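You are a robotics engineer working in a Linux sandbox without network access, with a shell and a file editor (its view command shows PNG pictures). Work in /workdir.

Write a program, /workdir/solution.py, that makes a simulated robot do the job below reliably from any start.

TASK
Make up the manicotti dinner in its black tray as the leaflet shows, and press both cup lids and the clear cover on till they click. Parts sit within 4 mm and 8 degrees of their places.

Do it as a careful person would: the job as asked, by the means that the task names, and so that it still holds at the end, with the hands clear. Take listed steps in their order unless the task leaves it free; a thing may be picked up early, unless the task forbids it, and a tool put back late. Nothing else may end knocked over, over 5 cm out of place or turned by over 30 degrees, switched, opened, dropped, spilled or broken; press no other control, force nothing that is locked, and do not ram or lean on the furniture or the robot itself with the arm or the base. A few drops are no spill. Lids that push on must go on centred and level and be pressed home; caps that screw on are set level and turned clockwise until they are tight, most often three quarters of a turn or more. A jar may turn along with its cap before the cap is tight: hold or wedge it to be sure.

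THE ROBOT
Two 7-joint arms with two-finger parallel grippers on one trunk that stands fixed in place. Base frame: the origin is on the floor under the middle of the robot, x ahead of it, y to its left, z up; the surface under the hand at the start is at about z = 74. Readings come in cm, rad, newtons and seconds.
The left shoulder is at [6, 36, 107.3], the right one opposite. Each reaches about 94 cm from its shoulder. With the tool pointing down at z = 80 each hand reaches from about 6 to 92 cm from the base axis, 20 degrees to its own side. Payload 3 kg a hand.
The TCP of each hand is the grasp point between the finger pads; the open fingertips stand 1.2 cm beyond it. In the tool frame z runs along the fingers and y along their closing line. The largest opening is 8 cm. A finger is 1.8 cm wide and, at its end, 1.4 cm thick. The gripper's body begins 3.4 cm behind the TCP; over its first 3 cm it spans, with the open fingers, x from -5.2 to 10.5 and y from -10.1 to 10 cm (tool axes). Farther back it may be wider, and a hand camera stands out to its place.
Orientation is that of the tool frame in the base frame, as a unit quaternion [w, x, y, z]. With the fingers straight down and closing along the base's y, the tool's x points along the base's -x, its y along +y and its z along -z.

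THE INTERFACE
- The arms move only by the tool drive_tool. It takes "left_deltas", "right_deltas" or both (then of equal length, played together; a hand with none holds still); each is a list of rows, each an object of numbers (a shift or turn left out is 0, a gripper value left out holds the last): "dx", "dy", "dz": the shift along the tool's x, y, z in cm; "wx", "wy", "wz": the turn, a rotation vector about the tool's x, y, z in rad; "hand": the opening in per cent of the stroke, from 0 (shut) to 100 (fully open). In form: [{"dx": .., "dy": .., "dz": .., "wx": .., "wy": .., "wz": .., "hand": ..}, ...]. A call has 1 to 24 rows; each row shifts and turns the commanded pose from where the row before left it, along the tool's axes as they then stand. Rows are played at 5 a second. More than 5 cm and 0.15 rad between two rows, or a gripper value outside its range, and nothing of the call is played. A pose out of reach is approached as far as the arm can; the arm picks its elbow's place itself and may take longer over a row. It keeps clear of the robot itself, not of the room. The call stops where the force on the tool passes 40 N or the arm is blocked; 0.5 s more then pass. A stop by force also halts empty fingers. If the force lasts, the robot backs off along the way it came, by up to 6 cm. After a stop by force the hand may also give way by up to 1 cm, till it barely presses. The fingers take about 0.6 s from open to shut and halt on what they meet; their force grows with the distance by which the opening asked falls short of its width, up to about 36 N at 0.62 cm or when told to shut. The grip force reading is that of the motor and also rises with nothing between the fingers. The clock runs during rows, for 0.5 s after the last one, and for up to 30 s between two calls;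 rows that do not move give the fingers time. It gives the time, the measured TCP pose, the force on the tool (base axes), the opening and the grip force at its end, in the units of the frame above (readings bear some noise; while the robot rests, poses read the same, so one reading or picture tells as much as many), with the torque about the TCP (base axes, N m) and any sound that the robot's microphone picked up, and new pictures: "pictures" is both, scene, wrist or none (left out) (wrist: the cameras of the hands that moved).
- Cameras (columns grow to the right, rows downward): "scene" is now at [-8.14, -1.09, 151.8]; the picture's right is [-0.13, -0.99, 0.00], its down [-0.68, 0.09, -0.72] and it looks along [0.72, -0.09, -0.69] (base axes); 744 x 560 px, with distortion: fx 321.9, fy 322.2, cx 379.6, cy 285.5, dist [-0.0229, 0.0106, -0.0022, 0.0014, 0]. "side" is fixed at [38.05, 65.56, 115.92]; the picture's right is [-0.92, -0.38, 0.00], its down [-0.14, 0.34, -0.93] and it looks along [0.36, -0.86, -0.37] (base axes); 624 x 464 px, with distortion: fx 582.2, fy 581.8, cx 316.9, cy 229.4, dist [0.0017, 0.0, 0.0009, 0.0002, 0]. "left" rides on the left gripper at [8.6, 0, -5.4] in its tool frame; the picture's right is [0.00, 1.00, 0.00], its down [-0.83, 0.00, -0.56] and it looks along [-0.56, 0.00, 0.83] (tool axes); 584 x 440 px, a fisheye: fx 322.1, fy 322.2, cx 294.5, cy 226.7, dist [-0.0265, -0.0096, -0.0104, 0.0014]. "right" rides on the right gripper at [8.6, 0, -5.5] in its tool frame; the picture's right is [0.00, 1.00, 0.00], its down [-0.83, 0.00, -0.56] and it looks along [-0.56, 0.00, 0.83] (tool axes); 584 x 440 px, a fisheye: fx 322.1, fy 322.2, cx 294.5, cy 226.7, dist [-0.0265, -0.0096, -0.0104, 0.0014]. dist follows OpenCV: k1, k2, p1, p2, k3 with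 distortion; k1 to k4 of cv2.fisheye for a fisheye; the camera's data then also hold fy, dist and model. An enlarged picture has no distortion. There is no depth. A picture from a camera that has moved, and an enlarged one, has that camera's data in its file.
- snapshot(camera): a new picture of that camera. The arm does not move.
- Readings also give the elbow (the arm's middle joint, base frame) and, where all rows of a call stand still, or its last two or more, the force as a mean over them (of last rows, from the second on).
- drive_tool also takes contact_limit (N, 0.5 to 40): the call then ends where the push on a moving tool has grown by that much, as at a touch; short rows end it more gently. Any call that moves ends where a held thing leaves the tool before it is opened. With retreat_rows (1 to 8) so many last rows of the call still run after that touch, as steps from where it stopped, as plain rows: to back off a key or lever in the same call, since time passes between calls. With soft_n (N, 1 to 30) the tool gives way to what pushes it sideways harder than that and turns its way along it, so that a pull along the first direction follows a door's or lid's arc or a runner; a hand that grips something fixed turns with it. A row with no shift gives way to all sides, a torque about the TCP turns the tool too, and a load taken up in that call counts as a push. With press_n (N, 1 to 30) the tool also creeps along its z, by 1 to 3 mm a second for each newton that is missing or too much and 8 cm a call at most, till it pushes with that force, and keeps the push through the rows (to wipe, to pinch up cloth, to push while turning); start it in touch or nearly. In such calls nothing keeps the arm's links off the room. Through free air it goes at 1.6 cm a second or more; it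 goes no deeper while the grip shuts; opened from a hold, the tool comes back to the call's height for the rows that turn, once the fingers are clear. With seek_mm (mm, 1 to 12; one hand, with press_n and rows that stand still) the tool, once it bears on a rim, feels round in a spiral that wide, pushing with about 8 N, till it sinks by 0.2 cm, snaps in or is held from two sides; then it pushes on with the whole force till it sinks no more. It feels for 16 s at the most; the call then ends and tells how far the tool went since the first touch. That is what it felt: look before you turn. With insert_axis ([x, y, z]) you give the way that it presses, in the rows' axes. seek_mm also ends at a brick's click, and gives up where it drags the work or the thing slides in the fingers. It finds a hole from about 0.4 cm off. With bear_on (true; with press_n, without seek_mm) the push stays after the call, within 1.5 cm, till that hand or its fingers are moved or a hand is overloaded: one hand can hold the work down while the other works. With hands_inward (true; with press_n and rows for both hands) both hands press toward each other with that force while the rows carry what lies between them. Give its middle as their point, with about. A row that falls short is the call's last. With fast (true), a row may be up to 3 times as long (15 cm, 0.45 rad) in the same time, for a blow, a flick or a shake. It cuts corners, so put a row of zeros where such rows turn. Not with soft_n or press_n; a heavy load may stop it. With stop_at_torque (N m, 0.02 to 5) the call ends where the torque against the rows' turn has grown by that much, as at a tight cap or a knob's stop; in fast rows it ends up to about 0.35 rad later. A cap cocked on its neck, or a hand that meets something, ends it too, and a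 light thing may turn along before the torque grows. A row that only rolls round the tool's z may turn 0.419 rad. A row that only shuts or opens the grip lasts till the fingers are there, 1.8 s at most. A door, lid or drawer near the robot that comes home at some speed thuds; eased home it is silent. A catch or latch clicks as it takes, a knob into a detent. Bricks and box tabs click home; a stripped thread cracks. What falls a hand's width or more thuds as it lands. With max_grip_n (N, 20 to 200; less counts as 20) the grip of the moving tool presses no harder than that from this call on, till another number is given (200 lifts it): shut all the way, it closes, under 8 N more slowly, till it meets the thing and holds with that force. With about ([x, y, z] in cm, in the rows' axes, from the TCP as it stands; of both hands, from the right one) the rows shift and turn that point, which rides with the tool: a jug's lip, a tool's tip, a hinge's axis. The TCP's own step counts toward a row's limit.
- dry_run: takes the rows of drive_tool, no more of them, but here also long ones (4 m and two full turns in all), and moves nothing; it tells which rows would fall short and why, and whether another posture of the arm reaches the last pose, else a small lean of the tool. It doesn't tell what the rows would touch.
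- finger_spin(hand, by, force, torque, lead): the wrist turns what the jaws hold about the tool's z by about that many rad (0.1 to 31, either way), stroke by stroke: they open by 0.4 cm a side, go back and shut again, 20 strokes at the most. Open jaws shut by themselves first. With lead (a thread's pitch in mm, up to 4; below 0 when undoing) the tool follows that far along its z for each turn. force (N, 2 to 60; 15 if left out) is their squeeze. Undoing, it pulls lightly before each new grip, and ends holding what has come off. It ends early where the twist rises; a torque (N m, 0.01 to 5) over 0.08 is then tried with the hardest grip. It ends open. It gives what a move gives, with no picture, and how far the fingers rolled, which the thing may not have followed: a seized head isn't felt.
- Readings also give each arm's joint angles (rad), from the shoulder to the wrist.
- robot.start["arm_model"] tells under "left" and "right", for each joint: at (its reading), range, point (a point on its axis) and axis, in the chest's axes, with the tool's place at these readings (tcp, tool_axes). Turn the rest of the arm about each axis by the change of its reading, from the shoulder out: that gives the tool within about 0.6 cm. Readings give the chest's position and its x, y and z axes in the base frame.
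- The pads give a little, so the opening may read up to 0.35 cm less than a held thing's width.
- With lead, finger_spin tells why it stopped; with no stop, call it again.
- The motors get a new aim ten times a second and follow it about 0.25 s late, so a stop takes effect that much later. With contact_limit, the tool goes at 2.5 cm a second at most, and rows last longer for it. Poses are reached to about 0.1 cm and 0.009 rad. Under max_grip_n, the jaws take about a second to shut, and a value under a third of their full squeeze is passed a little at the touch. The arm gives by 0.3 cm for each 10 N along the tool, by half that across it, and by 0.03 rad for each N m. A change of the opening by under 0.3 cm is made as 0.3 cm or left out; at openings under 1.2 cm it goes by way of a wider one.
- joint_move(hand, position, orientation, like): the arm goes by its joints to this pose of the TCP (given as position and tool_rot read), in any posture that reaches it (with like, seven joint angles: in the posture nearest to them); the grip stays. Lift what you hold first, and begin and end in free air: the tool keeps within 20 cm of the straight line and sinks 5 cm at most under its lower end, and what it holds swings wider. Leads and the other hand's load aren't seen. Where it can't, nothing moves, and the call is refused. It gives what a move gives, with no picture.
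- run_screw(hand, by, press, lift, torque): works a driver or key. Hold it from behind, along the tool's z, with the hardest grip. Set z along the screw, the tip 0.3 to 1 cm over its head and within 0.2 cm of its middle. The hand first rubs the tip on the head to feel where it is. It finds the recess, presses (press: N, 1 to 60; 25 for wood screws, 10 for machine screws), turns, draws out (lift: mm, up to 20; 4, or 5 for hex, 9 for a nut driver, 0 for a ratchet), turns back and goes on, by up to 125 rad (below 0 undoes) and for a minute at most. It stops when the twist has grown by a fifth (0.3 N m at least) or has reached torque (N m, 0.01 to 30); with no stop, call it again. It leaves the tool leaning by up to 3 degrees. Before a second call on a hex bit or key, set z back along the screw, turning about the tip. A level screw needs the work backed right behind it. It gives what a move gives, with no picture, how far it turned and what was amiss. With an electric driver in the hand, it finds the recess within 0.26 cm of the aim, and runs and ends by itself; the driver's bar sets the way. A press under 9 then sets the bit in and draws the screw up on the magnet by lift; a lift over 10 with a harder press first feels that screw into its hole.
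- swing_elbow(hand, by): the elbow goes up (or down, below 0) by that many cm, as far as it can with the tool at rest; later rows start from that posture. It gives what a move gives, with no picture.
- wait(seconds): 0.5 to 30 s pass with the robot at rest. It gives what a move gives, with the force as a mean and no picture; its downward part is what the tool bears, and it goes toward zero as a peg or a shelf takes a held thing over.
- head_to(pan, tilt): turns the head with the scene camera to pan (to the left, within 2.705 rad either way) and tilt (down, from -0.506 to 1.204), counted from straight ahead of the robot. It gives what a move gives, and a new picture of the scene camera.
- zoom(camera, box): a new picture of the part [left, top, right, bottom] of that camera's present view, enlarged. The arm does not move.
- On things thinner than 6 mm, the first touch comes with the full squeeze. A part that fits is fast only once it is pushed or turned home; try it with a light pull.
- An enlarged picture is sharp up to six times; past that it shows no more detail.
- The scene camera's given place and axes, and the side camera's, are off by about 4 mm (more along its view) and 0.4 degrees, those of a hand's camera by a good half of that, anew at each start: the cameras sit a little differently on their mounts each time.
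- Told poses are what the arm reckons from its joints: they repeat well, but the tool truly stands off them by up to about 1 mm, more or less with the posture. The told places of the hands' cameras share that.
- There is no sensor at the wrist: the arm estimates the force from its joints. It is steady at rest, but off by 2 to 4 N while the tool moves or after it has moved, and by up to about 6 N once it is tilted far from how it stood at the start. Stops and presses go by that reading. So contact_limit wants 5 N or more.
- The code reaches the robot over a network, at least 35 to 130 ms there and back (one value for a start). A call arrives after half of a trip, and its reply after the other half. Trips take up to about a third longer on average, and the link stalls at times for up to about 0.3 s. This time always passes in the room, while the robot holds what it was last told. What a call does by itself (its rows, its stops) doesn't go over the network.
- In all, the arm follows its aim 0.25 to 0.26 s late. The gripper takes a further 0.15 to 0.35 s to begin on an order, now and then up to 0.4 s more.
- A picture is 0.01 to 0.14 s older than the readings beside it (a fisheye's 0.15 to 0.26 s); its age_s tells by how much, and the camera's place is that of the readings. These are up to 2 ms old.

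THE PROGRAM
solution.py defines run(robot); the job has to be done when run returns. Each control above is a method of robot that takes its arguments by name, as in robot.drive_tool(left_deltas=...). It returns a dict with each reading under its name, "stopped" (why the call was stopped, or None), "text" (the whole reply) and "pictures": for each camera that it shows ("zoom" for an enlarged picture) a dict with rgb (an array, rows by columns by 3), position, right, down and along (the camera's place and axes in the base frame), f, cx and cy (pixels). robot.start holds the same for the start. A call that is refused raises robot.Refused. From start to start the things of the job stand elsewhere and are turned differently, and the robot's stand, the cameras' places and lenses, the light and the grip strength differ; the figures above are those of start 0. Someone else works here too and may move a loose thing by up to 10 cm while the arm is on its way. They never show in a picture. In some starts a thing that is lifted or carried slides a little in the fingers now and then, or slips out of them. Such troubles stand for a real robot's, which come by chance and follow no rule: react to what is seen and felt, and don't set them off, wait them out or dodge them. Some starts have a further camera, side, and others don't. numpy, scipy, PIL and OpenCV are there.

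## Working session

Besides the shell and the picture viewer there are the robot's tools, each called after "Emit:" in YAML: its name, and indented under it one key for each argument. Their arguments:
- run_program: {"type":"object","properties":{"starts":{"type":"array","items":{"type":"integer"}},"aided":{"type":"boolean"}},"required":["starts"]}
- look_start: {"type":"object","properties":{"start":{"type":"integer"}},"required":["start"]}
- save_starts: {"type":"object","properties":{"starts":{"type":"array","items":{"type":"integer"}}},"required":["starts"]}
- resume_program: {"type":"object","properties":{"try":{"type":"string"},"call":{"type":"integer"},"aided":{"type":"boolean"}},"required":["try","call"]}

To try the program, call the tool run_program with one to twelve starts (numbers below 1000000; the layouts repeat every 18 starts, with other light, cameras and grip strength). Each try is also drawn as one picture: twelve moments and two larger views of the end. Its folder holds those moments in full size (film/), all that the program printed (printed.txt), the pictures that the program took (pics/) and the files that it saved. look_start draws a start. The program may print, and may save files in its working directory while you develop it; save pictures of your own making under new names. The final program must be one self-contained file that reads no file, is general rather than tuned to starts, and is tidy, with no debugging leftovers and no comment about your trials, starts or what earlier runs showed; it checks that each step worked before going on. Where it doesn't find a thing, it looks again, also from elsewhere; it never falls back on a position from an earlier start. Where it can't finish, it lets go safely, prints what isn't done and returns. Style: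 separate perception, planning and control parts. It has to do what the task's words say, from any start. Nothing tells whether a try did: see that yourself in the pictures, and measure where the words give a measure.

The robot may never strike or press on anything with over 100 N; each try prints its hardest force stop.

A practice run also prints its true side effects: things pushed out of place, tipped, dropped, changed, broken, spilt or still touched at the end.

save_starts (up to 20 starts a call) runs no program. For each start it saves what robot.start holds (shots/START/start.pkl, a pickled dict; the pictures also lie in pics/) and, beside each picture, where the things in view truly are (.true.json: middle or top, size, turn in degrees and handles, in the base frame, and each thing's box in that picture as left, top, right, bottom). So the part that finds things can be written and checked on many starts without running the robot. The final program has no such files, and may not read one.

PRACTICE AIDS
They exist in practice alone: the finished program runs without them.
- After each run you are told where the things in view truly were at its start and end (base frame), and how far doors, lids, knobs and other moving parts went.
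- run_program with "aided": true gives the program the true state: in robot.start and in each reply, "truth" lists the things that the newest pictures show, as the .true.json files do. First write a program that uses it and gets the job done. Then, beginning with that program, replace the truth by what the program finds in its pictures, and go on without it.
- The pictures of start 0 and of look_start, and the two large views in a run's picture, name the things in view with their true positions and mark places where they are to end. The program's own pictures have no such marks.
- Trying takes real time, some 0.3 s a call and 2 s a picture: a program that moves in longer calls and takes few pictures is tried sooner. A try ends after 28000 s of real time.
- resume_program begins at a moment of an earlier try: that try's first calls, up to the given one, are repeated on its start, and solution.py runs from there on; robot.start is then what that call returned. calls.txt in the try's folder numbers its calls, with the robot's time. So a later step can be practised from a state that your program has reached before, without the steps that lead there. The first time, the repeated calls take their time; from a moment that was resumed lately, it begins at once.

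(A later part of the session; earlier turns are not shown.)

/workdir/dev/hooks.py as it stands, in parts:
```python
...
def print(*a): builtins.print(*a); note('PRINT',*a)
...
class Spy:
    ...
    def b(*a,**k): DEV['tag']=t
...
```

```bash
cd /workdir && for s in 25 16 19 33 24; do echo "=== $s"; grep -n -E -A7 "MOVE (pesto|marinara)" runs/016_start$s/out.txt | cut -c1-260 | grep -v -E "tray (True|False)" | head -34; done
```

```text
=== 25
143:[262 427s] MOVE pesto cup right -> front cup pocket cost 0.1 | [60.88 14.75 78.78] yaw -0 pitch -0 room 2.00 reach 5.5 | [ 73.45 -23.42  78.01] yaw 15 pitch -0 room 1.38 reach 11.5
144-[265 434s]   felt [ 0.01  0.   -0.01] 0.19 [-0.7, -0.3, 1.5]
145-[266 436s]   gripped 5.08 3.1 [0.02 0.01 0.03]
146-[267 437s]    drive_tool {} [60.86, 14.82, 79.89] [0.4, 0.1, -0.3] stopped in row 1 (right hand): the held thing left the tool; the commanded pose is now the []
147-[267 437s] PRINT pesto cup for the front cup pocket: the right arm was stopped on its way; looking again
148-[268 439s]    drive_tool {'contact_limit': 5} [60.88, 14.86, 78.8] [-0.4, 0.0, 0.9] stopped in row 6 (right hand): the force on the tool changed by as much as was asked; the  []
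149-[268 439s]   felt [0.02 0.04 3.4 ] 0.00 [-0.4, 0.0, 0.9]
150-[276 450s]   loose clear cover [ 79.81 -47.27  74.  ] ERR [-0.19  0.03  0.  ] yaw -0.1 tilt 0.0/0 
--
157:[282 463s] MOVE pesto cup right -> front cup pocket cost 0.1 | [60.93 14.83 78.79] yaw 0 pitch -0 room 2.00 reach 5.4 | [ 73.45 -23.42  78.01] yaw 15 pitch -0 room 1.38 reach 11.5
158-[285 469s]   felt [-0.04 -0.04  0.02] 0.51 [2.0, -0.5, 1.3]
159-[286 472s]   gripped 5.04 3.5 [-0.04 -0.05  0.03]
160-[290 481s]   held 62 [ 0.03 -0.01 -0.05] 0.1 q0.63 ERR [-0.02 -0.05  0.07] yaw 0.0 tilt 0.3/0 
162-[292 484s]    drive_tool {'contact_limit': 5} [73.42, -23.51, 78.0] [-0.6, 0.3, 2.4] stopped in row 9 (right hand): the force on the tool changed by as much as was asked; the  []
163-[292 484s]   felt [-0.09 -0.07  0.29] 0.37 [-0.6, 0.3, 2.4]
--
169:[304 498s] MOVE marinara cup right -> back cup pocket cost 0.8 | [62.27 24.26 78.93] yaw 30 pitch 15 room 2.00 reach 2.3 | [ 81.65 -23.49  78.14] yaw 15 pitch 15 room 1.54 reach 8.1
170-[307 504s]   felt [ 0.04 -0.05  0.03] 0.29 [0.8, -0.6, 0.8]
171-[310 509s]   gripped 5.08 3.9 [ 0.06 -0.06  0.04]
172-[314 520s]   held 66 [ 0.05 -0.08  0.02] 0.1 q0.85 ERR [-0.08 -0.05  0.04] yaw 0.0 tilt 0.1/0 
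174-[316 524s]   felt [ 0.08 -0.04  0.25] 0.22 [0.2, -1.7, 2.4]
176-[322 530s]   see check 67 marinara cup 3.0 True [ 81.72 -23.43  76.24] -0 moved [0.07 0.03 0.03] ERR [-0.08 -0.03  0.04] yaw 0.0 tilt 0.0/0 
=== 16
153:[284 434s] MOVE pesto cup right -> front cup pocket cost 0.3 | [64.68 17.72 78.82] yaw 15 pitch 4 room 2.00 reach 1.9 | [ 73.39 -23.36  78.04] yaw 15 pitch 4 room 1.42 reach 12.9
154-[287 439s]   felt [ 0.04  0.04 -0.07] 0.09 [1.6, 0.6, -0.7]
155-[301 462s] PRINT pesto cup for the front cup pocket: the fingers missed the part; looking again
156-[308 470s]   loose clear cover [ 76.42 -42.66  74.  ] ERR [0.02 0.14 0.  ] yaw 0.3 tilt 0.0/0 
157-[308 470s]   loose cup lid [ 60.31 -13.91  74.5 ] ERR [-0.09  0.09  0.  ] yaw 0.0 tilt 0.0/0 
158-[308 470s]   loose cup lid [ 60.22 -23.1   74.5 ] ERR [-0.08  0.1   0.  ] yaw 0.0 tilt 0.0/0 
159-[308 470s]   loose marinara cup [66.21 27.26 77.  ] ERR [0.01 0.16 0.  ] yaw 0.0 tilt 0.0/0 
160-[308 470s]   loose pesto cup [64.79 17.73 77.  ] ERR [0.09 0.03 0.  ] yaw 0.0 tilt 0.0/0 
--
163:[314 483s] MOVE pesto cup right -> front cup pocket cost 0.3 | [64.74 17.8  78.81] yaw 15 pitch 4 room 2.00 reach 1.8 | [ 73.39 -23.36  78.04] yaw 15 pitch 4 room 1.42 reach 12.9
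164-[317 489s]   felt [-0.11  0.01 -0.12] 0.25 [1.2, -0.2, 0.5]
165-[330 510s]   gripped 4.8 3.1 [-0.01  0.01 -0.14]
166-[334 519s]   held 66 [ 0.02  0.   -0.2 ] 0.0 q0.72 ERR [-0.02  0.07  0.06] yaw 0.0 tilt 0.1/0 
168-[336 522s]   felt [-0.06  0.01  0.29] 0.15 [0.8, -0.8, 3.3]
170-[342 528s]   see check 67 pesto cup 3.0 True [ 73.42 -23.45  76.17] -0 moved [-0.02 -0.05 -0.01] ERR [ 0.02  0.05 -0.03] yaw 0.0 tilt 0.0/0 
--
174:[349 539s] MOVE marinara cup left -> board cost 3.3 | [66.18 27.06 78.81] yaw 0 pitch -0 room 2.00 reach 19.3 | [65.14 16.03 78.8 ] yaw -24 pitch -0 room 2.00 reach 17.8
175-[352 545s]   felt [ 0.05 -0.03 -0.02] 0.24 [-0.8, -1.9, -0.1]
176-[353 547s]   gripped 5.01 6.9 [ 0.05 -0.03 -0.01]
177-[356 550s]   held 70 [-0.18  0.01  0.12] 0.1 q0.76 ERR [ 0.14 -0.2  -0.1 ] yaw 0.0 tilt 0.1/0 
179-[358 554s]   felt [0.05 0.03 0.11] 0.33 [-2.6, -0.8, 2.6]
181-[364 559s]   see check 71 marinara cup 3.0 True [64.98 16.1  77.  ] 0 moved [-0.16  0.07  0.01] ERR [-0.02 -0.1   0.  ] yaw 0.0 tilt 0.0/0 
--
185:[371 572s] MOVE marinara cup right -> back cup pocket cost 0.3 | [64.97 16.28 78.85] yaw -0 pitch 4 room 2.00 reach 2.5 | [ 81.63 -23.42  78.01] yaw 15 pitch 4 room 1.26 reach 4.8
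186-[374 578s]   felt [-0.05 -0.   -0.03] 0.26 [1.1, -0.6, -0.5]
187-[385 597s]   gripped 4.8 6.5 [-0.05 -0.01 -0.05]
188-[389 606s]   held 74 [-0.1   0.01 -0.01] 0.0 q0.79 ERR [-0.03  0.09  0.04] yaw 0.0 tilt 0.2/0 
190-[391 609s]   felt [0.12 0.03 0.26] 0.25 [1.5, -1.6, 3.4]
192-[397 615s]   see check 75 marinara cup 3.0 True [ 81.73 -23.38  76.19] 0 moved [ 0.08 -0.04 -0.  ] ERR [ 0.03  0.12 -0.01] yaw 0.0 tilt 0.0/0 
=== 19
150:[264 424s] MOVE pesto cup right -> front cup pocket cost 0.1 | [64.17 10.44 78.78] yaw 0 pitch -0 room 2.00 reach 5.8 | [ 73.54 -23.35  77.98] yaw 15 pitch 0 room 1.38 reach 11.4
151-[267 430s]   felt [-0.04  0.03 -0.  ] 0.12 [0.2, 1.2, 2.3]
152-[268 432s]    drive_tool {'max_grip_n': 20} [64.14, 10.46, 78.81] [0.3, 1.3, 2.4] stopped in row 2 (right hand): the held thing left the tool; the commanded pose is now the []
153-[268 432s]   gripped 4.72 20.9 [-0.03  0.02  0.03]
154-[269 437s] PRINT pesto cup for the front cup pocket: the part slipped out of the fingers; looking again
155-[276 444s]   loose clear cover [ 85.   -42.81  74.  ] ERR [ 0.   -0.01  0.  ] yaw 0.1 tilt 0.0/0 
156-[276 444s]   loose cup lid [ 63.26 -18.78  74.5 ] ERR [-0.04  0.12  0.  ] yaw 0.0 tilt 0.0/0 
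157-[276 444s]   loose cup lid [ 62.   -10.39  74.5 ] ERR [-0.    0.11  0.  ] yaw 0.0 tilt 0.0/0 
--
162:[282 456s] MOVE pesto cup right -> front cup pocket cost 0.1 | [64.16 10.4  78.79] yaw 0 pitch -0 room 2.00 reach 5.9 | [ 73.54 -23.35  77.98] yaw 15 pitch 0 room 1.38 reach 11.4
163-[285 462s]   felt [0.02 0.01 0.06] 0.19 [0.7, 0.1, 3.3]
164-[292 474s]   gripped 4.9 5.5 [0.03 0.01 0.08]
165-[296 482s]   held 63 [0.04 0.01 0.01] 0.0 q0.69 ERR [-0.04 -0.03  0.03] yaw 0.0 tilt 0.3/1 
167-[298 486s]   felt [-0.02  0.01  0.26] 0.48 [-1.3, 0.0, 4.1]
169-[304 492s]   see check 64 pesto cup 3.0 True [ 73.63 -23.33  76.25] -0 moved [ 0.08  0.03 -0.  ] ERR [ 0.03 -0.03  0.05] yaw 0.0 tilt 0.0/0 
--
173:[310 499s] MOVE marinara cup right -> back cup pocket cost 0.5 | [64.17 20.02 78.9 ] yaw 30 pitch 8 room 2.00 reach 2.1 | [ 81.75 -23.37  78.12] yaw 15 pitch 8 room 1.40 reach 6.0
174-[313 504s]   felt [-0.02  0.01 -0.07] 0.16 [0.3, -0.4, 2.4]
175-[314 507s]   gripped 4.75 21.4 [-0.04  0.03 -0.02]
176-[315 512s] PRINT marinara cup for the back cup pocket: the part slipped out of the fingers; looking again
177-[322 520s]   loose clear cover [ 85.   -42.81  74.  ] ERR [-0.   -0.01  0.  ] yaw 0.1 tilt 0.0/0 
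178-[322 520s]   loose cup lid [ 63.26 -18.78  74.5 ] ERR [-0.04  0.12  0.  ] yaw 0.0 tilt 0.0/0 
179-[322 520s]   loose cup lid [ 62.   -10.39  74.5 ] ERR [-0.    0.11  0.  ] yaw 0.0 tilt 0.0/0 
180-[335 543s]   loose clear cover [ 85.14 -42.82  74.  ] ERR [ 0.14 -0.02  0.  ] yaw 0.1 tilt 0.0/0 
=== 33
158:[285 429s] MOVE pesto cup right -> front cup pocket cost 0.3 | [68.32 11.99 78.83] yaw -0 pitch 4 room 2.00 reach 2.7 | [ 73.49 -23.42  78.08] yaw 15 pitch 4 room 1.34 reach 12.8
159-[288 434s]   felt [ 0.09 -0.07 -0.06] 0.19 [-0.5, 0.4, 0.8]
160-[291 439s]    drive_tool {'max_grip_n': 20} [68.42, 11.93, 78.8] [-1.0, 0.0, 2.6] stopped in row 3 (right hand): the held thing left the tool; the commanded pose is now the []
161-[291 439s]   gripped 4.6 20.7 [ 0.1  -0.06 -0.03]
162-[292 444s] PRINT pesto cup for the front cup pocket: the part slipped out of the fingers; looking again
163-[299 451s]   loose clear cover [ 83.35 -45.89  74.  ] ERR [-0.05  0.01  0.  ] yaw 0.0 tilt 0.0/0 
164-[299 451s]   loose cup lid [ 62.77 -27.99  74.5 ] ERR [-0.03  0.01  0.  ] yaw 0.0 tilt 0.0/0 
165-[299 451s]   loose cup lid [61.26 -8.94 74.5 ] ERR [-0.04 -0.04  0.  ] yaw 0.0 tilt 0.0/0 
--
170:[305 462s] MOVE pesto cup right -> front cup pocket cost 0.2 | [68.3  11.88 78.78] yaw 0 pitch -0 room 2.00 reach 1.7 | [ 73.49 -23.42  78.04] yaw 15 pitch -0 room 1.34 reach 11.5
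171-[308 467s]   felt [ 0.07 -0.05 -0.09] 0.24 [-2.1, -0.9, -1.0]
172-[321 489s]   gripped 4.78 3.3 [ 0.08 -0.06 -0.12]
173-[325 497s]   held 66 [ 0.01  0.01 -0.14] 0.0 q0.67 ERR [ 0.04 -0.01 -0.02] yaw 0.0 tilt 0.3/0 
175-[327 500s]    drive_tool {'contact_limit': 5} [73.57, -23.53, 77.75] [-2.6, -0.5, -0.5] stopped in row 9 (right hand): the force on the tool changed by as much as was asked; the  []
176-[327 500s]   felt [0.02 0.01 0.12] 0.37 [-2.6, -0.5, -0.5]
--
182:[339 513s] MOVE marinara cup right -> back cup pocket cost 0.8 | [66.18 21.32 78.95] yaw 45 pitch 15 room 2.00 reach 1.9 | [ 81.7  -23.55  78.18] yaw 15 pitch 15 room 1.47 reach 8.0
183-[342 518s]   felt [-0.04 -0.03 -0.11] 0.31 [-0.5, -0.1, -0.9]
184-[343 520s]   gripped 5.0 6.0 [-0.04 -0.03 -0.09]
185-[347 530s]   held 70 [-0.07 -0.02 -0.1 ] 0.0 q0.77 ERR [ 0.   -0.06  0.02] yaw 0.0 tilt 0.2/0 
187-[349 533s]    drive_tool {'contact_limit': 5} [81.74, -23.53, 78.04] [-0.9, -0.8, -0.5] stopped in row 9 (right hand): the force on the tool changed by as much as was asked; the  []
188-[349 533s]   felt [ 0.08 -0.    0.23] 0.17 [-0.9, -0.8, -0.5]
=== 24
153:[285 432s] MOVE pesto cup right -> front cup pocket cost 0.1 | [67.5  12.5  78.78] yaw 0 pitch -0 room 2.00 reach 2.0 | [ 73.45 -23.43  78.04] yaw 15 pitch -0 room 1.35 reach 11.5
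154-[288 437s]   felt [0.03 0.01 0.11] 0.27 [0.0, 0.3, 0.6]
155-[299 456s]   gripped 4.8 7.3 [0.02 0.03 0.06]
156-[303 465s]   held 60 [-0.02 -0.04  0.03] 0.1 q0.67 ERR [ 0.06 -0.06  0.02] yaw 0.0 tilt 0.2/0 
158-[305 468s]   felt [0.16 0.03 0.24] 0.26 [-0.8, -0.3, 2.8]
160-[311 474s]   see check 61 pesto cup 3.0 True [ 73.65 -23.48  76.25] -0 moved [ 0.11 -0.04 -0.01] ERR [ 0.05 -0.08  0.05] yaw 0.0 tilt 0.0/0 
--
164:[317 480s] MOVE marinara cup right -> back cup pocket cost 0.8 | [64.89 21.73 78.95] yaw 30 pitch 15 room 2.00 reach 2.4 | [ 81.73 -23.47  78.18] yaw 15 pitch 15 room 1.37 reach 8.0
165-[320 486s]   felt [ 0.01  0.01 -0.05] 0.31 [-1.7, 0.0, -0.4]
166-[321 489s]   gripped 5.09 4.2 [-0.    0.02 -0.03]
167-[325 499s]   held 64 [-0.03 -0.04 -0.03] 0.0 q0.67 ERR [ 0.01  0.02 -0.02] yaw 0.0 tilt 0.5/0 
169-[327 502s]    drive_tool {'contact_limit': 5} [81.76, -23.46, 78.11] [1.9, -1.2, 0.3] stopped in row 9 (right hand): the force on the tool changed by as much as was asked; the  []
170-[327 502s]   felt [ 0.06 -0.04  0.22] 0.42 [1.9, -1.2, 0.3]
```

View /workdir/runs/016_start19/film.png

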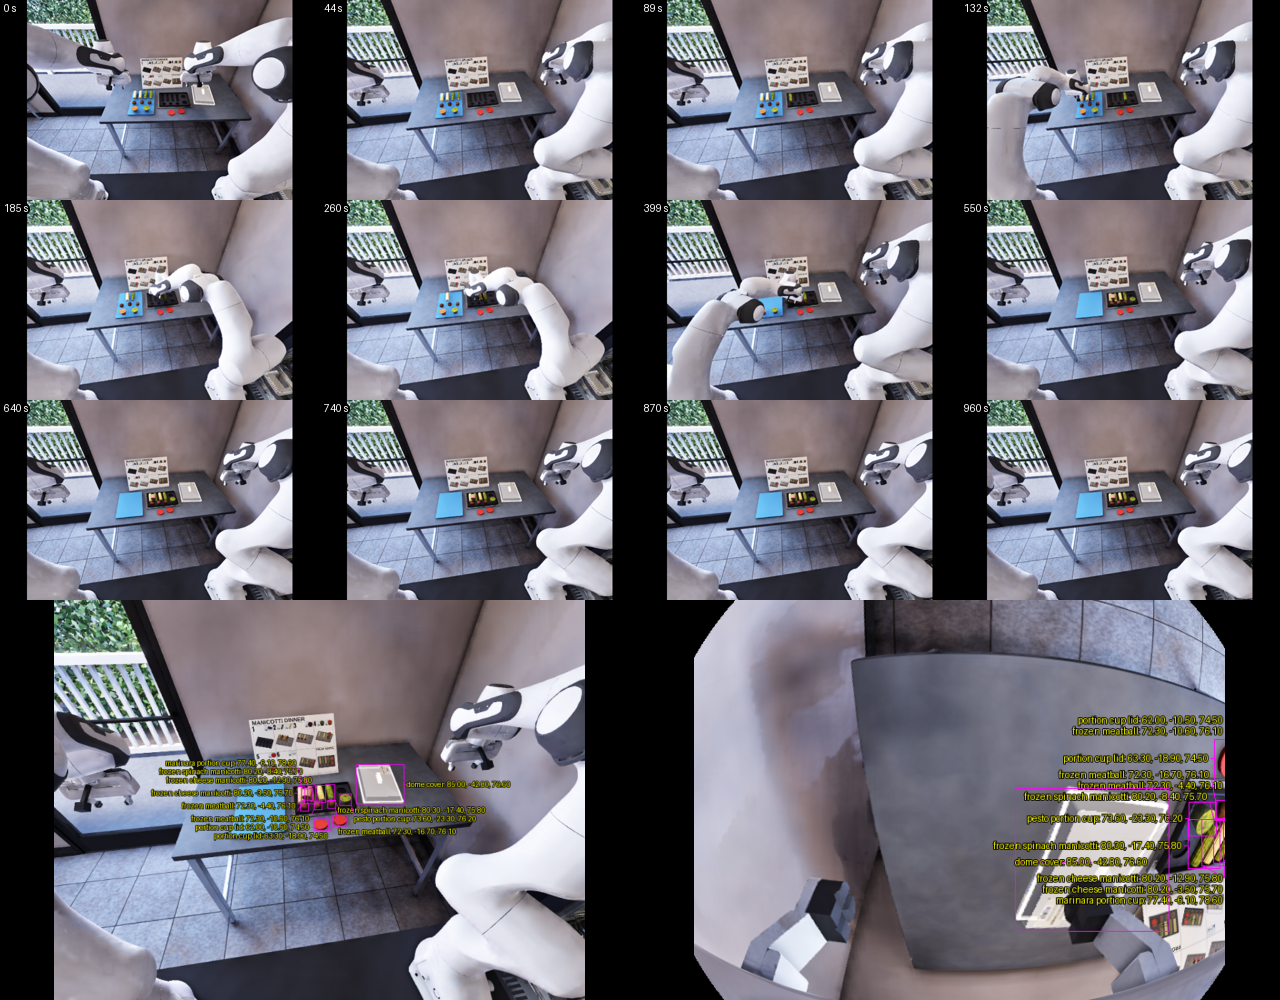

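```bash
cd /workdir && ls runs/016_start19 runs/015_start25; sed -n 262,272p runs/016_start19/calls.txt | cut -c1-300; for r in 010_start18 012_start25 013_start25 014_start25 015_start25; do echo "== $r"; cat runs/$r/printed.txt | cut -c1-220 | head -40; done
```

```text
runs/015_start25:
calls.txt
film
film.png
printed.txt
solution.py

runs/016_start19:
calls.txt
film
film.png
log.pkl
out.txt
pics
printed.txt
solution.py
262 423.3 s drive_tool
263 424.4 s wait
264 424.5 s snapshot
265 425.5 s drive_tool
266 426.7 s drive_tool
267 429.7 s drive_tool
268 431.5 s drive_tool
269 436.9 s drive_tool
270 437.8 s drive_tool
271 441.4 s drive_tool
272 442.8 s drive_tool
== 010_start18
start 419.9 6.91 0.0 [0.8, -0.5, -0.5] []
ask 5.70 421.9 5.74 0.0 [1.0, -0.6, -0.6] []
ask 5.20 423.5 5.18 1.1 [0.8, -0.5, -0.5] []
   wait 427.1 5.18 0.7 [0.9, -0.5, -0.6] []
ask 5.70 428.9 5.67 0.0 [0.9, -0.4, -0.5] []
ask 5.10 431.2 5.08 4.5 [1.0, -0.6, -0.4] []
   wait 434.8 5.08 3.9 [0.8, -0.4, -0.4] []
ask 5.70 436.6 5.67 0.0 [0.9, -0.5, -0.5] []
ask 5.05 438.7 5.08 4.1 [0.9, -0.5, -0.5] []
   wait 442.3 5.08 4.3 [0.8, -0.4, -0.5] []
ask 5.70 444.1 5.67 0.0 [0.8, -0.5, -0.4] []
ask 5.00 446.1 5.08 4.2 [0.8, -0.7, -0.5] []
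   wait 449.7 5.08 3.9 [0.9, -0.7, -0.6] []
ask 5.70 451.5 5.67 0.0 [0.9, -0.5, -0.4] []
ask 4.95 453.1 4.99 7.8 [0.9, -0.5, -0.5] []
   wait 456.6 4.99 8.0 [0.8, -0.5, -0.5] []
ask 5.70 458.2 5.7 0.0 [0.8, -0.6, -0.4] []
ask 4.90 460.1 5.02 5.7 [0.8, -0.5, -0.5] []
   wait 463.7 5.02 6.2 [0.8, -0.6, -0.5] []
ask 5.70 465.3 5.74 0.1 [0.8, -0.6, -0.6] []
ask 4.85 467.1 5.02 7.0 [1.0, -0.4, -0.4] []
   wait 470.6 5.02 7.6 [0.9, -0.5, -0.4] []
ask 5.70 472.2 5.7 0.1 [0.7, -0.6, -0.6] []
ask 4.80 474.0 4.96 10.9 [0.8, -0.6, -0.5] []
   wait 477.6 4.96 11.2 [0.8, -0.6, -0.5] []
ask 5.70 479.2 5.74 0.2 [0.8, -0.5, -0.5] []
ask 4.70 481.2 4.9 13.3 [0.8, -0.7, -0.6] []
   wait 484.8 4.9 13.4 [0.9, -0.6, -0.5] []
ask 5.70 486.4 5.7 0.1 [0.9, -0.5, -0.6] []
ask 4.60 488.4 4.8 16.1 [0.8, -0.6, -0.4] []
   wait 492.0 4.8 15.9 [0.8, -0.5, -0.5] []
ask 5.70 493.8 5.7 0.1 [0.9, -0.5, -0.5] []
ask 0.00 496.2 4.77 16.9 [0.8, -0.7, -0.5] []
   wait 499.8 4.77 16.5 [0.8, -0.6, -0.5] []
   wait 503.4 4.77 16.1 [0.8, -0.6, -0.6] []
   wait 507.0 4.77 17.0 [0.8, -0.5, -0.5] []
== 012_start25
ask 5.20 5.21 0.1 None []
ask 5.10 5.11 0.9 None []
ask 5.00 5.04 5.1 None []
ask 4.95 4.41 20.3 STOP ['heard: crack']
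ask 4.90 4.87 0.1 None []
ask 4.85 4.87 0.0 None []
ask 4.80 4.79 0.0 None []
ask 4.75 4.79 0.0 None []
ask 4.70 4.69 1.0 None []
ask 4.60 4.62 3.6 None []
ask 5.60 5.63 0.1 None []
ask 0.00 4.41 18.4 None []
   wait 4.41 18.6 None []
   wait 4.41 18.7 None []
ask 5.60 5.63 0.1 None []
ask 5.00 4.93 0.0 None []
== 013_start25
t_force: [0.8, -1.8, -1.4]
left_mean force: [0.79, -1.76, -1.4]
left_ft_torque: [0.22, 0.1, 0.0]
left_grip_width: 8.01
left_grasp_force: 0.1
left_joint angles: [-0.052, 0.211, -0.347, 2.056, 0.094, 0.885, -0.454]
left_elbow: [20.01, 39.6, 136.59]
right_position: [60.91, 14.8, 78.8]
right_tool_rot: [0.0, 0.13, 0.992, 0.001]
right_wrist_force: [0.6, 1.0, 1.7]
right_mean force: [0.63, 1.02, 1.87]
right_ft_torque: [0.04, 0.06, 0.01]
right_grip_width: 4.48
right_grasp_force: 21.5
right_joint angles: [0.588, 1.016, 0.225, 1.251, -0.244, 0.899, 1.122]
right_elbow: [30.88, -17.21, 117.1]
right joints allow a turn about the tool's z of: [1.222, -5.061]
chest position: [-0.0, 0.0, 107.31]
chest axes: [[1.0, 0.0, 0.0], [0.0, 1.0, 0.0], [0.0, 0.0, 1.0]]
head pan, tilt: [-0.148, 0.754]
heard: crack
stopped in row 3 (right hand): the held thing left the tool; the commanded pose is now the measured one
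turned15 lim200 5.05:5.08/2.8 5.00:5.08/4.0
== 014_start25
0.00:4.65/16.7 6.20:6.16/0.1
after 5.10:5.08/0.0 5.05:5.18/0.1
BAD 4.90:4.90/0.0 True None
pitch 5.00:5.00/0.1 4.95:4.93/1.6
== 015_start25
5.27:5.42/0.1 4.95:5.04/4.0 4.95:5.04/4.3
5.22:5.21/0.1 BAD 4.90:4.97/5.3 False stopped in row 4 (right hand): the held thing left the tool; the commanded pose is now the measured one
```

```bash
cd /workdir && for r in runs/00[6-9]* runs/011*; do echo -n "$r: "; grep -E -A4 "MOVE (pesto|marinara)" $r/out.txt | grep -E "gripped|left the tool|crack" | sed -E 's/.*gripped ([0-9.]+) ([0-9.]+).*/\1:\2/; s/.*left the tool.*/LEFT/; s/.*crack.*/CRACK/' | tr '\n' ' '; echo; done; grep -l crack runs/*/out.txt; grep -h crack runs/*/out.txt | cut -c1-300
```

```text
runs/006_start1: 
runs/006_start2: 
runs/006_start3: 
runs/006_start4: 
runs/006_start5: 
runs/006_start6: 
runs/007_start10: 
runs/007_start11: 
runs/007_start12: 
runs/007_start13: 
runs/007_start2: 
runs/007_start7: 
runs/007_start8: 
runs/007_start9: 
runs/008_start14: [239 362s]   gripped 4.8 [-0.1  -0.02 -0.02] [263 395s]   gripped 4.87 [-0.01  0.08 -0.07] [287 427s]   gripped 4.8 [ 0.    0.   -0.03] [319 462s]   gripped 4.8 [-0.04 -0.01 -0.06] 
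runs/008_start15: [289 448s]   gripped 4.86 [0.01 0.04 0.01] [311 481s]   gripped 4.86 [-0.02 -0.02  0.01] 
runs/009_start16: [293 441s]   gripped 4.56 [0.08 0.02 0.03] CRACK 
runs/009_start17: [420 649s]   gripped 4.77 [-0.12  0.01  0.  ] [442 680s]   gripped 4.82 [-0.04  0.01  0.03] 
runs/009_start18: CRACK [273 422s]   gripped 4.56 [ 0.01 -0.    0.03] 
runs/009_start19: 
runs/009_start20: [325 530s]   gripped 4.86 [-0.03  0.03 -0.02] [347 564s]   gripped 4.83 [-0.01 -0.03 -0.08] 
runs/009_start21: [268 405s]   gripped 4.88 [ 0.02  0.03 -0.05] [290 437s]   gripped 4.84 [ 0.01 -0.03  0.06] 
runs/009_start22: [300 482s]   gripped 4.83 [-0.08 -0.   -0.01] [322 516s]   gripped 4.81 [ 0.02 -0.02  0.09] 
runs/009_start23: [286 447s]   gripped 4.88 [ 0.01  0.03 -0.04] [308 479s]   gripped 4.85 [-0.03 -0.   -0.07] 
runs/009_start24: [292 436s]   gripped 4.64 [-0.1   0.08  0.11] CRACK [325 481s]   gripped 4.83 [ 0.04 -0.02 -0.03] 
runs/009_start25: [266 423s]   gripped 4.62 [ 0.09 -0.03  0.02] CRACK [291 460s]   gripped 4.69 [-0.1  -0.05 -0.03] 
runs/011_start16: 4.92:9.6 4.95:10.6 LEFT 4.95:9.4 4.95:8.7 
runs/011_start18: 4.93:11.6 4.99:7.6 
runs/011_start19: 
runs/011_start25: LEFT 4.76:2.5 4.93:9.4 
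runs/011_start26: 5.02:8.1 4.99:7.6 
runs/011_start27: 5.02:8.2 4.98:6.6 
runs/011_start28: 4.96:12.5 4.93:12.4 
runs/011_start29: 4.95:12.4 4.95:10.7 
runs/011_start30: 4.95:11.1 4.98:11.4 4.95:12.2 
runs/011_start31: 4.95:10.1 4.95:8.8 4.95:8.4 
runs/011_start32: 4.97:9.6 4.98:9.7 
runs/011_start33: 
runs/009_start16/out.txt
runs/009_start18/out.txt
runs/009_start24/out.txt
runs/009_start25/out.txt
runs/011_start25/out.txt
[294 446s]    drive_tool {} [70.7, -11.17, 82.86] [1.0, 0.4, -1.1]  ['heard: crack']
[273 422s]    drive_tool {'max_grip_n': 25} [60.24, 10.94, 78.82] [0.9, -0.5, -0.6]  ['heard: crack']
[293 441s]    drive_tool {} [72.18, -16.45, 82.76] [-2.0, -1.1, -2.6]  ['heard: crack']
[267 429s]    drive_tool {} [70.43, -13.83, 82.74] [0.4, -0.2, -0.8]  ['heard: crack']
[293 464s]    drive_tool {'max_grip_n': 20} [60.92, 14.78, 78.82] [0.1, -0.3, 0.4] stopped in row 3 (right hand): the held thing left the tool; the commanded pose is now the ['heard: crack']grep: runs/006_start1/out.txt: No such file or directory
grep: runs/006_start2/out.txt: No such file or directory
grep: runs/006_start3/out.txt: No such file or directory
grep: runs/006_start4/out.txt: No such file or directory
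grep: runs/006_start5/out.txt: No such file or directory
grep: runs/006_start6/out.txt: No such file or directory
```

```bash
cd /workdir && for r in 010_start18 012_start25 013_start25 014_start25 015_start25; do echo "== $r"; cat runs/$r/solution.py | cut -c1-200 | head -40; done; grep -n -A8 "def close_on" runs/011_start25/solution.py; grep -n "shut_to" runs/011_start25/solution.py; tail -5 runs/009_start16/printed.txt; grep -B3 -A8 "left the tool" runs/011_start16/out.txt runs/011_start25/out.txt | cut -c1-220
```

```text
== 010_start18
def run(robot):
    def show(tag,r): print(tag, r['time_s'], r['right_grip_width'], r['right_grasp_force'], r['right_wrist_force'], [l for l in r['text'].split('\n') if 'heard' in l or 'grip' in l and 'width' not in 
    def hand(w,n=3,**k):
        r=robot.drive_tool(right_deltas=[{'hand':100*w/8}]+[{}]*n,**k); show('ask %.2f'%w,r); return r
    show('start',robot.start)
    for w in (5.2,5.1,5.05,5.0,4.95,4.9,4.85,4.8,4.7,4.6):
        hand(5.7,max_grip_n=20)
        hand(w)
        show('   wait',robot.wait(seconds=3))
    hand(5.7); hand(0)
    for i in range(3): show('   wait',robot.wait(seconds=3))
== 012_start25
def run(robot):
    def show(tag,r): print(tag, r['right_grip_width'], r['right_grasp_force'], r['stopped'] and 'STOP', [l for l in r['text'].split('\n') if 'heard' in l])
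    def hand(w,n=3,quiet=False,**k):
        r=robot.drive_tool(right_deltas=[{'hand':100*w/8}]+[{}]*n,**k)
        if not quiet: show('ask %.2f'%w,r)
        return r
    for w in (5.2,5.1,5.0,4.95,4.9,4.85,4.8,4.75,4.7,4.6):
        hand(5.6,quiet=True,max_grip_n=20)
        hand(w)
    hand(5.6); hand(0)
    for i in range(2): show('   wait',robot.wait(seconds=3))
    hand(5.6); hand(5.0)
== 013_start25
def run(robot):
    def hand(w,n=3,quiet=False,**k):
        r=robot.drive_tool(right_deltas=[{'hand':100*w/8}]+[{}]*n,**k)
        bad='crack' in r['text'] or r['stopped']
        if bad: print(r['text'][-900:]); raise StopIteration
        return '%.2f:%.2f/%.1f'%(w,r['right_grip_width'],r['right_grasp_force'])
    def series(tag,lim):
        out=[]
        try:
            for w in (5.05,5.0,4.95,4.9,4.85,4.8):
                hand(5.6,max_grip_n=lim); out.append(hand(w))
            hand(5.8)
        finally: print(tag,*out)
    try:
        robot.drive_tool(right_deltas=[{'wz':0.26},{}]); series('turned15 lim200',200)
        series('turned15 lim20',20)
        robot.drive_tool(right_deltas=[{'wz':-0.26},{}]); series('yaw0 lim200',200)
        series('yaw0 lim20',20)
    except StopIteration: pass
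== 014_start25
def run(robot):
    def hand(w,n=3,**k):
        r=robot.drive_tool(right_deltas=[{'hand':100*w/8}]+[{}]*n,**k)
        s='%.2f:%.2f/%.1f'%(w,r['right_grip_width'],r['right_grasp_force'])
        if 'crack' in r['text'] or r['stopped']: print('BAD',s,'crack' in r['text'],r['stopped']); raise StopIteration
        return s
    def series(tag,ws=(5.0,4.95,4.9,4.85,4.8)):
        out=[]
        try:
            for w in ws:
                hand(5.6,max_grip_n=20); out.append(hand(w))
            hand(6.2)
        finally: print(tag,*out)
    mv=lambda *rows: robot.drive_tool(right_deltas=list(rows)+[{}])
    try:
        print(hand(0,20,max_grip_n=20),hand(6.2)); series('after',(5.1,5.05))
        mv({'wy':0.1},{'wy':0.1}); series('pitch')
        mv({'wy':-0.1},{'wy':-0.1},{'dz':0.6}); series('lower')
        mv({'dz':-1.0}); series('higher')
        mv({'dz':0.4}); series('same')
    except StopIteration: pass
== 015_start25
def run(robot):
    def hand(w,n=3,**k):
        r=robot.drive_tool(right_deltas=[{'hand':100*w/8}]+[{}]*n,**k)
        s='%.2f:%.2f/%.1f'%(w,r['right_grip_width'],r['right_grasp_force'])
        if 'crack' in r['text'] or r['stopped']: print('BAD',s,'crack' in r['text'],r['stopped']); raise StopIteration
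        return s
    try:
        for w in (4.95,4.9,4.85,4.8,4.75,4.85,4.8):
            hand(6.2,max_grip_n=20); a=hand(w+0.32); print(a,end=' '); print(hand(w),hand(w,20))
        hand(6.2); print('width',hand(5.1),hand(6.2))
        print(hand(0,20))
        for i in range(5): print(hand(0,23))
        hand(6.2); print('width',hand(5.1),hand(6.2),hand(5.0))
    except StopIteration: pass
1227:    def close_on(self, form):
1228-        self.clicked = False
1229-        self.drive([{"hand": 100 * form.shut_to / FULL_OPENING}, {}, {}], self.aim, max_grip_n=form.squeeze)
1230-        if abs(self.opening - form.width) > 0.55 or not self.is_gripping:
1231-            self.open_to(max(self.opening, form.width) + 0.45)
1232-            raise Mishap("the fingers missed the part")
1233-        self.hold = self.opening
1234-
1235-    def press(self, force, **options):
160:    shut_to: float = 0.0  # the opening asked in a grip; a thin wall must not be squeezed farther
173:           1.8, 5.1, 1.8, (0,), ANY_SPIN, 4.5, shut_to=4.8, squeeze=20)
1229:        self.drive([{"hand": 100 * form.shut_to / FULL_OPENING}, {}, {}], self.aim, max_grip_n=form.squeeze)
pesto cup for the front cup pocket: the fingers missed the part; looking again
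pesto cup for the front cup pocket: the fingers missed the part; looking again
pesto cup for the front cup pocket: the fingers missed the part; looking again
Giving up: no pesto cup could be set in the front cup pocket.
Not done: pesto cup (front cup pocket), marinara cup (back cup pocket), cup lid (top of the marinara cup), cup lid (top of the pesto cup), clear cover (tray's rim)
runs/011_start16/out.txt-[301 438s] MOVE marinara cup left -> board cost 3.3 | [66.19 27.07 78.81] yaw 0 pitch -0 room 2.00 reach 19.3 | [65.18 16.04 78.8 ] yaw -24 pitch -0 room 2.00 reach 17.7
runs/011_start16/out.txt-[304 443s]   felt [-0.02  0.    0.04] 0.46 [-0.5, -2.3, 0.3]
runs/011_start16/out.txt-[305 446s]   gripped 4.95 10.6 [-0.03  0.01  0.03]
runs/011_start16/out.txt:[306 447s]    drive_tool {} [65.63, 21.06, 80.21] [0.9, -1.4, -0.2] stopped in row 6 (left hand): the held thing left the tool; the commanded pose is now the  []
runs/011_start16/out.txt-[306 447s] PRINT marinara cup for the back cup pocket: the part slipped out of the fingers; looking again
runs/011_start16/out.txt-[313 455s]   loose clear cover [ 76.4  -42.69  74.  ] ERR [0.   0.11 0.  ] yaw 0.3 tilt 0.0/0 
runs/011_start16/out.txt-[313 455s]   loose cup lid [ 60.31 -13.92  74.5 ] ERR [-0.09  0.08  0.  ] yaw 0.0 tilt 0.0/0 
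runs/011_start16/out.txt-[313 455s]   loose cup lid [ 60.22 -23.12  74.5 ] ERR [-0.08  0.08  0.  ] yaw 0.0 tilt 0.0/0 
runs/011_start16/out.txt-[313 455s]   loose marinara cup [65.97 23.97 77.  ] ERR [-0.03  0.07  0.  ] yaw 0.0 tilt 0.0/0 
runs/011_start16/out.txt-[316 462s]   see close_in 72 marinara cup 11.0 True [65.92 23.75 77.02] -0 moved [-0.06 -0.21  0.02] ERR [-0.08 -0.15  0.02] yaw 0.0 tilt 0.0/0 
runs/011_start16/out.txt-[319 464s]   see close_in 73 marinara cup 3.0 True [65.94 23.81 77.02] 0 moved [ 0.02  0.05 -0.  ] ERR [-0.06 -0.09  0.02] yaw 0.0 tilt 0.0/0 
runs/011_start16/out.txt-[319 464s] MOVE marinara cup left -> board cost 3.3 | [65.94 23.81 78.82] yaw 0 pitch -0 room 2.00 reach 19.0 | [65.13 16.04 78.8 ] yaw -24 pitch -0 room 2.00 reach 17.8
--
runs/011_start25/out.txt-[289 456s]   see close_in 59 pesto cup 3.0 True [60.89 14.76 76.98] 0 moved [ 0.03 -0.01 -0.02] ERR [-0.01 -0.04 -0.02] yaw 0.0 tilt 0.0/0 
runs/011_start25/out.txt-[289 456s] MOVE pesto cup right -> front cup pocket cost 0.1 | [60.89 14.76 78.78] yaw 0 pitch -0 room 2.00 reach 5.5 | [ 73.48 -23.41  78.01] yaw 15 pitch -0 room 1.37 reach 11.5
runs/011_start25/out.txt-[292 461s]   felt [0.04 0.02 0.04] 0.16 [0.1, -0.6, 1.0]
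runs/011_start25/out.txt:[293 464s]    drive_tool {'max_grip_n': 20} [60.92, 14.78, 78.82] [0.1, -0.3, 0.4] stopped in row 3 (right hand): the held thing left the tool; the commanded pose is now the ['heard: crack']
runs/011_start25/out.txt-[294 465s] PRINT pesto cup for the front cup pocket: the fingers missed the part; looking again
runs/011_start25/out.txt-[301 475s]   loose clear cover [ 79.8  -47.27  74.  ] ERR [-0.2   0.03  0.  ] yaw -0.1 tilt 0.0/0 
runs/011_start25/out.txt-[301 475s]   loose cup lid [ 61.   -13.85  74.5 ] ERR [-0.1   0.05  0.  ] yaw 0.0 tilt 0.0/0 
runs/011_start25/out.txt-[301 475s]   loose cup lid [ 61.65 -25.24  74.5 ] ERR [-0.15  0.06  0.  ] yaw 0.0 tilt 0.0/0 
runs/011_start25/out.txt-[301 475s]   loose marinara cup [62.44 24.3  77.  ] ERR [ 0.14 -0.    0.  ] yaw 0.0 tilt 0.0/0 
runs/011_start25/out.txt-[301 475s]   loose pesto cup [61.06 14.87 77.  ] ERR [0.16 0.07 0.  ] yaw 0.0 tilt 0.0/0 
runs/011_start25/out.txt-[304 485s]   see close_in 64 pesto cup 11.0 True [60.91 14.72 76.99] 0 moved [-0.16 -0.14 -0.01] ERR [ 0.01 -0.08 -0.01] yaw 0.0 tilt 0.0/0 
runs/011_start25/out.txt-[307 488s]   see close_in 65 pesto cup 3.0 True [60.96 14.75 76.99] -0 moved [ 0.05  0.03 -0.01] ERR [ 0.06 -0.05 -0.01] yaw 0.0 tilt 0.0/0 
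```

```bash
cd /workdir && cat > solution.py <<'EOF'
def run(robot):
    def s(r): return '%.2f/%.1f%s%s'%(r['right_grip_width'],r['right_grasp_force'],'S' if r['stopped'] else '','CRACK' if 'crack' in r['text'] else '')
    def hand(w,n=0,**k): return robot.drive_tool(right_deltas=[{'hand':100*w/8}]+[{}]*n,**k)
    for w,N in ((4.8,14),(4.7,14),(4.9,10),(5.06,6)):
        out=[]
        for i in range(N):
            hand(6.9,1)
            a=hand(w,0,max_grip_n=20); b=robot.wait(seconds=0.5)
            out.append(s(a)+('>'+s(b) if abs(a['right_grasp_force']-b['right_grasp_force'])>2 else ''))
            if a['right_grasp_force']>18 or b['right_grasp_force']>18:
                out.append('['+' '.join(s(robot.wait(seconds=0.5)) for _ in range(4))+' | '+s(robot.drive_tool(right_deltas=[{}]))+']')
        print(w,*out)
EOF
```

```text
(no output)
```

Emit:
resume_program:
  try: "016_start19"
  call: 267

```text
start 19: the program ran to its end; ended at 613 s after 132 calls; force stops 0; side effects: dinner cup is still touched; picture: runs/017_start19/film.png
truly, at the start (base frame, cm): frozen cheese manicotti middle [83.8, 22.9, 76.6], turned -87.0 degrees; frozen spinach manicotti middle [83.7, 12.5, 76.6], turned -94.0 degrees; frozen cheese manicotti middle [83.8, 17.7, 76.6], turned -88.0 degrees; frozen spinach manicotti middle [83.7, 7.3, 76.6], turned -92.0 degrees; frozen meatball middle [72.5, 22.0, 76.9], turned -90.0 degrees; frozen meatball middle [73.0, 15.2, 76.9], turned -40.0 degrees; frozen meatball middle [72.4, 8.4, 76.9], turned 10.0 degrees; marinara portion cup middle [64.2, 20.0, 77.0], turned -90.0 degrees; pesto portion cup middle [64.1, 10.4, 77.0], turned -90.0 degrees; portion cup lid middle [62.0, -10.5, 74.5], turned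 -107.0 degrees; portion cup lid middle [63.3, -18.9, 74.5], turned -83.0 degrees; dome cover middle [85.0, -42.8, 76.6], turned -7.0 degrees; dinner tray middle [77.6, -14.0, 75.3], turned -90.0 degrees; prep board middle [75.9, 15.2, 74.6], turned -90.0 degrees
truly, at the end (base frame, cm): frozen cheese manicotti middle [80.2, -12.9, 75.8], turned -90.0 degrees; frozen spinach manicotti middle [80.2, -8.3, 75.8], turned -90.0 degrees; frozen cheese manicotti middle [80.2, -3.6, 75.8], turned -90.0 degrees; frozen spinach manicotti middle [80.3, -17.4, 75.8], turned -90.0 degrees; frozen meatball middle [72.3, -4.4, 76.1], turned -103.0 degrees; frozen meatball middle [72.3, -10.6, 76.1], turned -56.0 degrees; frozen meatball middle [72.3, -16.7, 76.1], turned 9.0 degrees; marinara portion cup middle [64.2, 20.0, 77.0], turned -90.0 degrees; pesto portion cup middle [64.2, 10.4, 77.0], turned -90.0 degrees; portion cup lid middle [62.0, -10.5, 74.5], turned -107.0 degrees; portion cup lid middle [63.3, -18.9, 74.5], turned -83.0 degrees; dome cover middle [85.0, -42.8, 76.6], turned -7.0 degrees; prep board middle [75.9, 15.2, 74.6], turned -90.0 degrees; dinner tray middle [77.7, -13.9, 75.3], turned -90.0 degrees; manicotti dinner leaflet middle [106.3, -3.5, 87.3], turned -87.0 degrees
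4.8 5.00/10.4 5.00/10.2 5.00/9.4 5.00/9.5 5.00/10.3 5.00/10.6 5.00/10.7 5.00/10.7 5.00/10.3 4.97/10.2 4.97/10.1 5.00/8.7 4.97/10.1 4.97/10.1
4.7 4.97/12.5 4.97/11.7 4.97/12.3 4.97/12.1 4.97/12.7 4.97/11.9 4.97/12.0 4.97/11.3 4.97/12.1 4.97/11.2 4.97/12.5 4.97/11.1 4.97/12.6 4.97/11.6
4.9 5.04/6.4 5.08/4.8 5.04/6.3 5.08/5.9 5.08/5.6 5.04/6.5 5.08/5.5 5.04/5.7 5.08/4.0 5.04/6.0
5.06 5.11/1.9 5.11/2.9 5.11/3.0 5.11/3.2 5.11/3.2 5.11/3.5
```

```bash
cd /workdir && cat > solution.py <<'EOF'
def run(robot):
    def s(r): return '%.2f/%.1f%s%s'%(r['right_grip_width'],r['right_grasp_force'],'S' if r['stopped'] else '','CRACK' if 'crack' in r['text'] else '')
    def hand(w,n=0,**k): return robot.drive_tool(right_deltas=[{'hand':100*w/8}]+[{}]*n,**k)
    for w,n,N in ((5.06,0,10),(4.8,4,10),(4.7,4,10),(5.06,4,10),(4.8,0,2),(4.8,4,4)):
        out=[]
        for i in range(N):
            a=hand(w,n,max_grip_n=20); b=robot.wait(seconds=0.5)
            out.append(s(a)+('>'+s(b) if abs(a['right_grasp_force']-b['right_grasp_force'])>2 else ''))
            if a['right_grasp_force']>18 or b['right_grasp_force']>18:
                out.append('['+' '.join(s(robot.wait(seconds=0.5)) for _ in range(3))+' | '+s(robot.drive_tool(right_deltas=[{}]))+']')
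            hand(6.9,1)
        print(w,n,':',*out)
EOF
```

```text
(no output)
```

Emit:
resume_program:
  try: "016_start19"
  call: 267

```text
start 19: the program ran to its end; ended at 671 s after 166 calls; force stops 0; side effects: dinner cup broken; picture: runs/018_start19/film.png
truly, at the start (base frame, cm): frozen cheese manicotti middle [83.8, 22.9, 76.6], turned -87.0 degrees; frozen spinach manicotti middle [83.7, 12.5, 76.6], turned -94.0 degrees; frozen cheese manicotti middle [83.8, 17.7, 76.6], turned -88.0 degrees; frozen spinach manicotti middle [83.7, 7.3, 76.6], turned -92.0 degrees; frozen meatball middle [72.5, 22.0, 76.9], turned -90.0 degrees; frozen meatball middle [73.0, 15.2, 76.9], turned -40.0 degrees; frozen meatball middle [72.4, 8.4, 76.9], turned 10.0 degrees; marinara portion cup middle [64.2, 20.0, 77.0], turned -90.0 degrees; pesto portion cup middle [64.1, 10.4, 77.0], turned -90.0 degrees; portion cup lid middle [62.0, -10.5, 74.5], turned -107.0 degrees; portion cup lid middle [63.3, -18.9, 74.5], turned -83.0 degrees; dome cover middle [85.0, -42.8, 76.6], turned -7.0 degrees; dinner tray middle [77.6, -14.0, 75.3], turned -90.0 degrees; prep board middle [75.9, 15.2, 74.6], turned -90.0 degrees
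truly, at the end (base frame, cm): frozen cheese manicotti middle [80.2, -12.9, 75.8], turned -90.0 degrees; frozen spinach manicotti middle [80.2, -8.3, 75.8], turned -90.0 degrees; frozen cheese manicotti middle [80.2, -3.6, 75.8], turned -90.0 degrees; frozen spinach manicotti middle [80.3, -17.4, 75.8], turned -90.0 degrees; frozen meatball middle [72.3, -4.4, 76.1], turned -103.0 degrees; frozen meatball middle [72.3, -10.6, 76.1], turned -56.0 degrees; frozen meatball middle [72.3, -16.7, 76.1], turned 9.0 degrees; marinara portion cup middle [64.2, 20.0, 77.0], turned -90.0 degrees; pesto portion cup middle [64.1, 10.4, 77.0], turned -90.0 degrees; portion cup lid middle [62.0, -10.5, 74.5], turned -107.0 degrees; portion cup lid middle [63.3, -18.9, 74.5], turned -83.0 degrees; dome cover middle [85.0, -42.8, 76.6], turned -7.0 degrees; prep board middle [75.9, 15.1, 74.6], turned -90.0 degrees; dinner tray middle [77.7, -13.9, 75.3], turned -90.0 degrees; manicotti dinner leaflet middle [106.3, -3.5, 87.3], turned -87.0 degrees
5.06 0 : 4.72/20.4S>5.04/0.1 [5.04/0.1 5.04/0.0 5.04/0.0 | 5.04/0.0] 5.22/0.0 5.04/0.2 5.04/0.2 5.04/0.0 5.04/0.1 5.04/0.1 5.04/0.1 5.04/0.1 5.04/0.1
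4.8 4 : 4.90/4.3S 4.82/3.2 4.57/22.9S [4.57/22.6 4.57/23.1 4.57/22.7 | 4.57/22.8] 4.86/2.2 4.57/23.1S [4.57/22.5 4.57/22.7 4.57/22.8 | 4.57/23.1] 4.86/2.7 4.57/22.8 [4.57/22.8 4.57/23.3 4.57/23.0 | 4.57/23.2] 4.86/3.0 4.57/23.5 [4.57/23.0 4.57/22.8 4.57/22.7 | 4.57/23.0] 4.86/1.8
4.7 4 : 4.54/24.3SCRACK [4.50/23.4 4.50/23.6 4.50/23.3 | 4.50/23.2] 4.79/2.7 4.79/2.7 4.79/3.5 4.79/2.9 4.50/24.3S [4.50/23.3 4.50/23.9 4.50/23.8 | 4.50/23.2] 4.79/2.8 4.75/2.6 4.75/3.5 4.75/3.4
5.06 4 : 5.08/0.2 5.08/0.0 5.04/0.0 5.15/0.2 5.04/0.1 5.04/0.1 5.04/0.1 5.22/0.0 5.00/0.0 5.00/0.0
4.8 0 : 4.82/1.5 4.82/0.8
4.8 4 : 4.82/0.5 4.82/0.7 4.86/0.5 4.82/0.1
```

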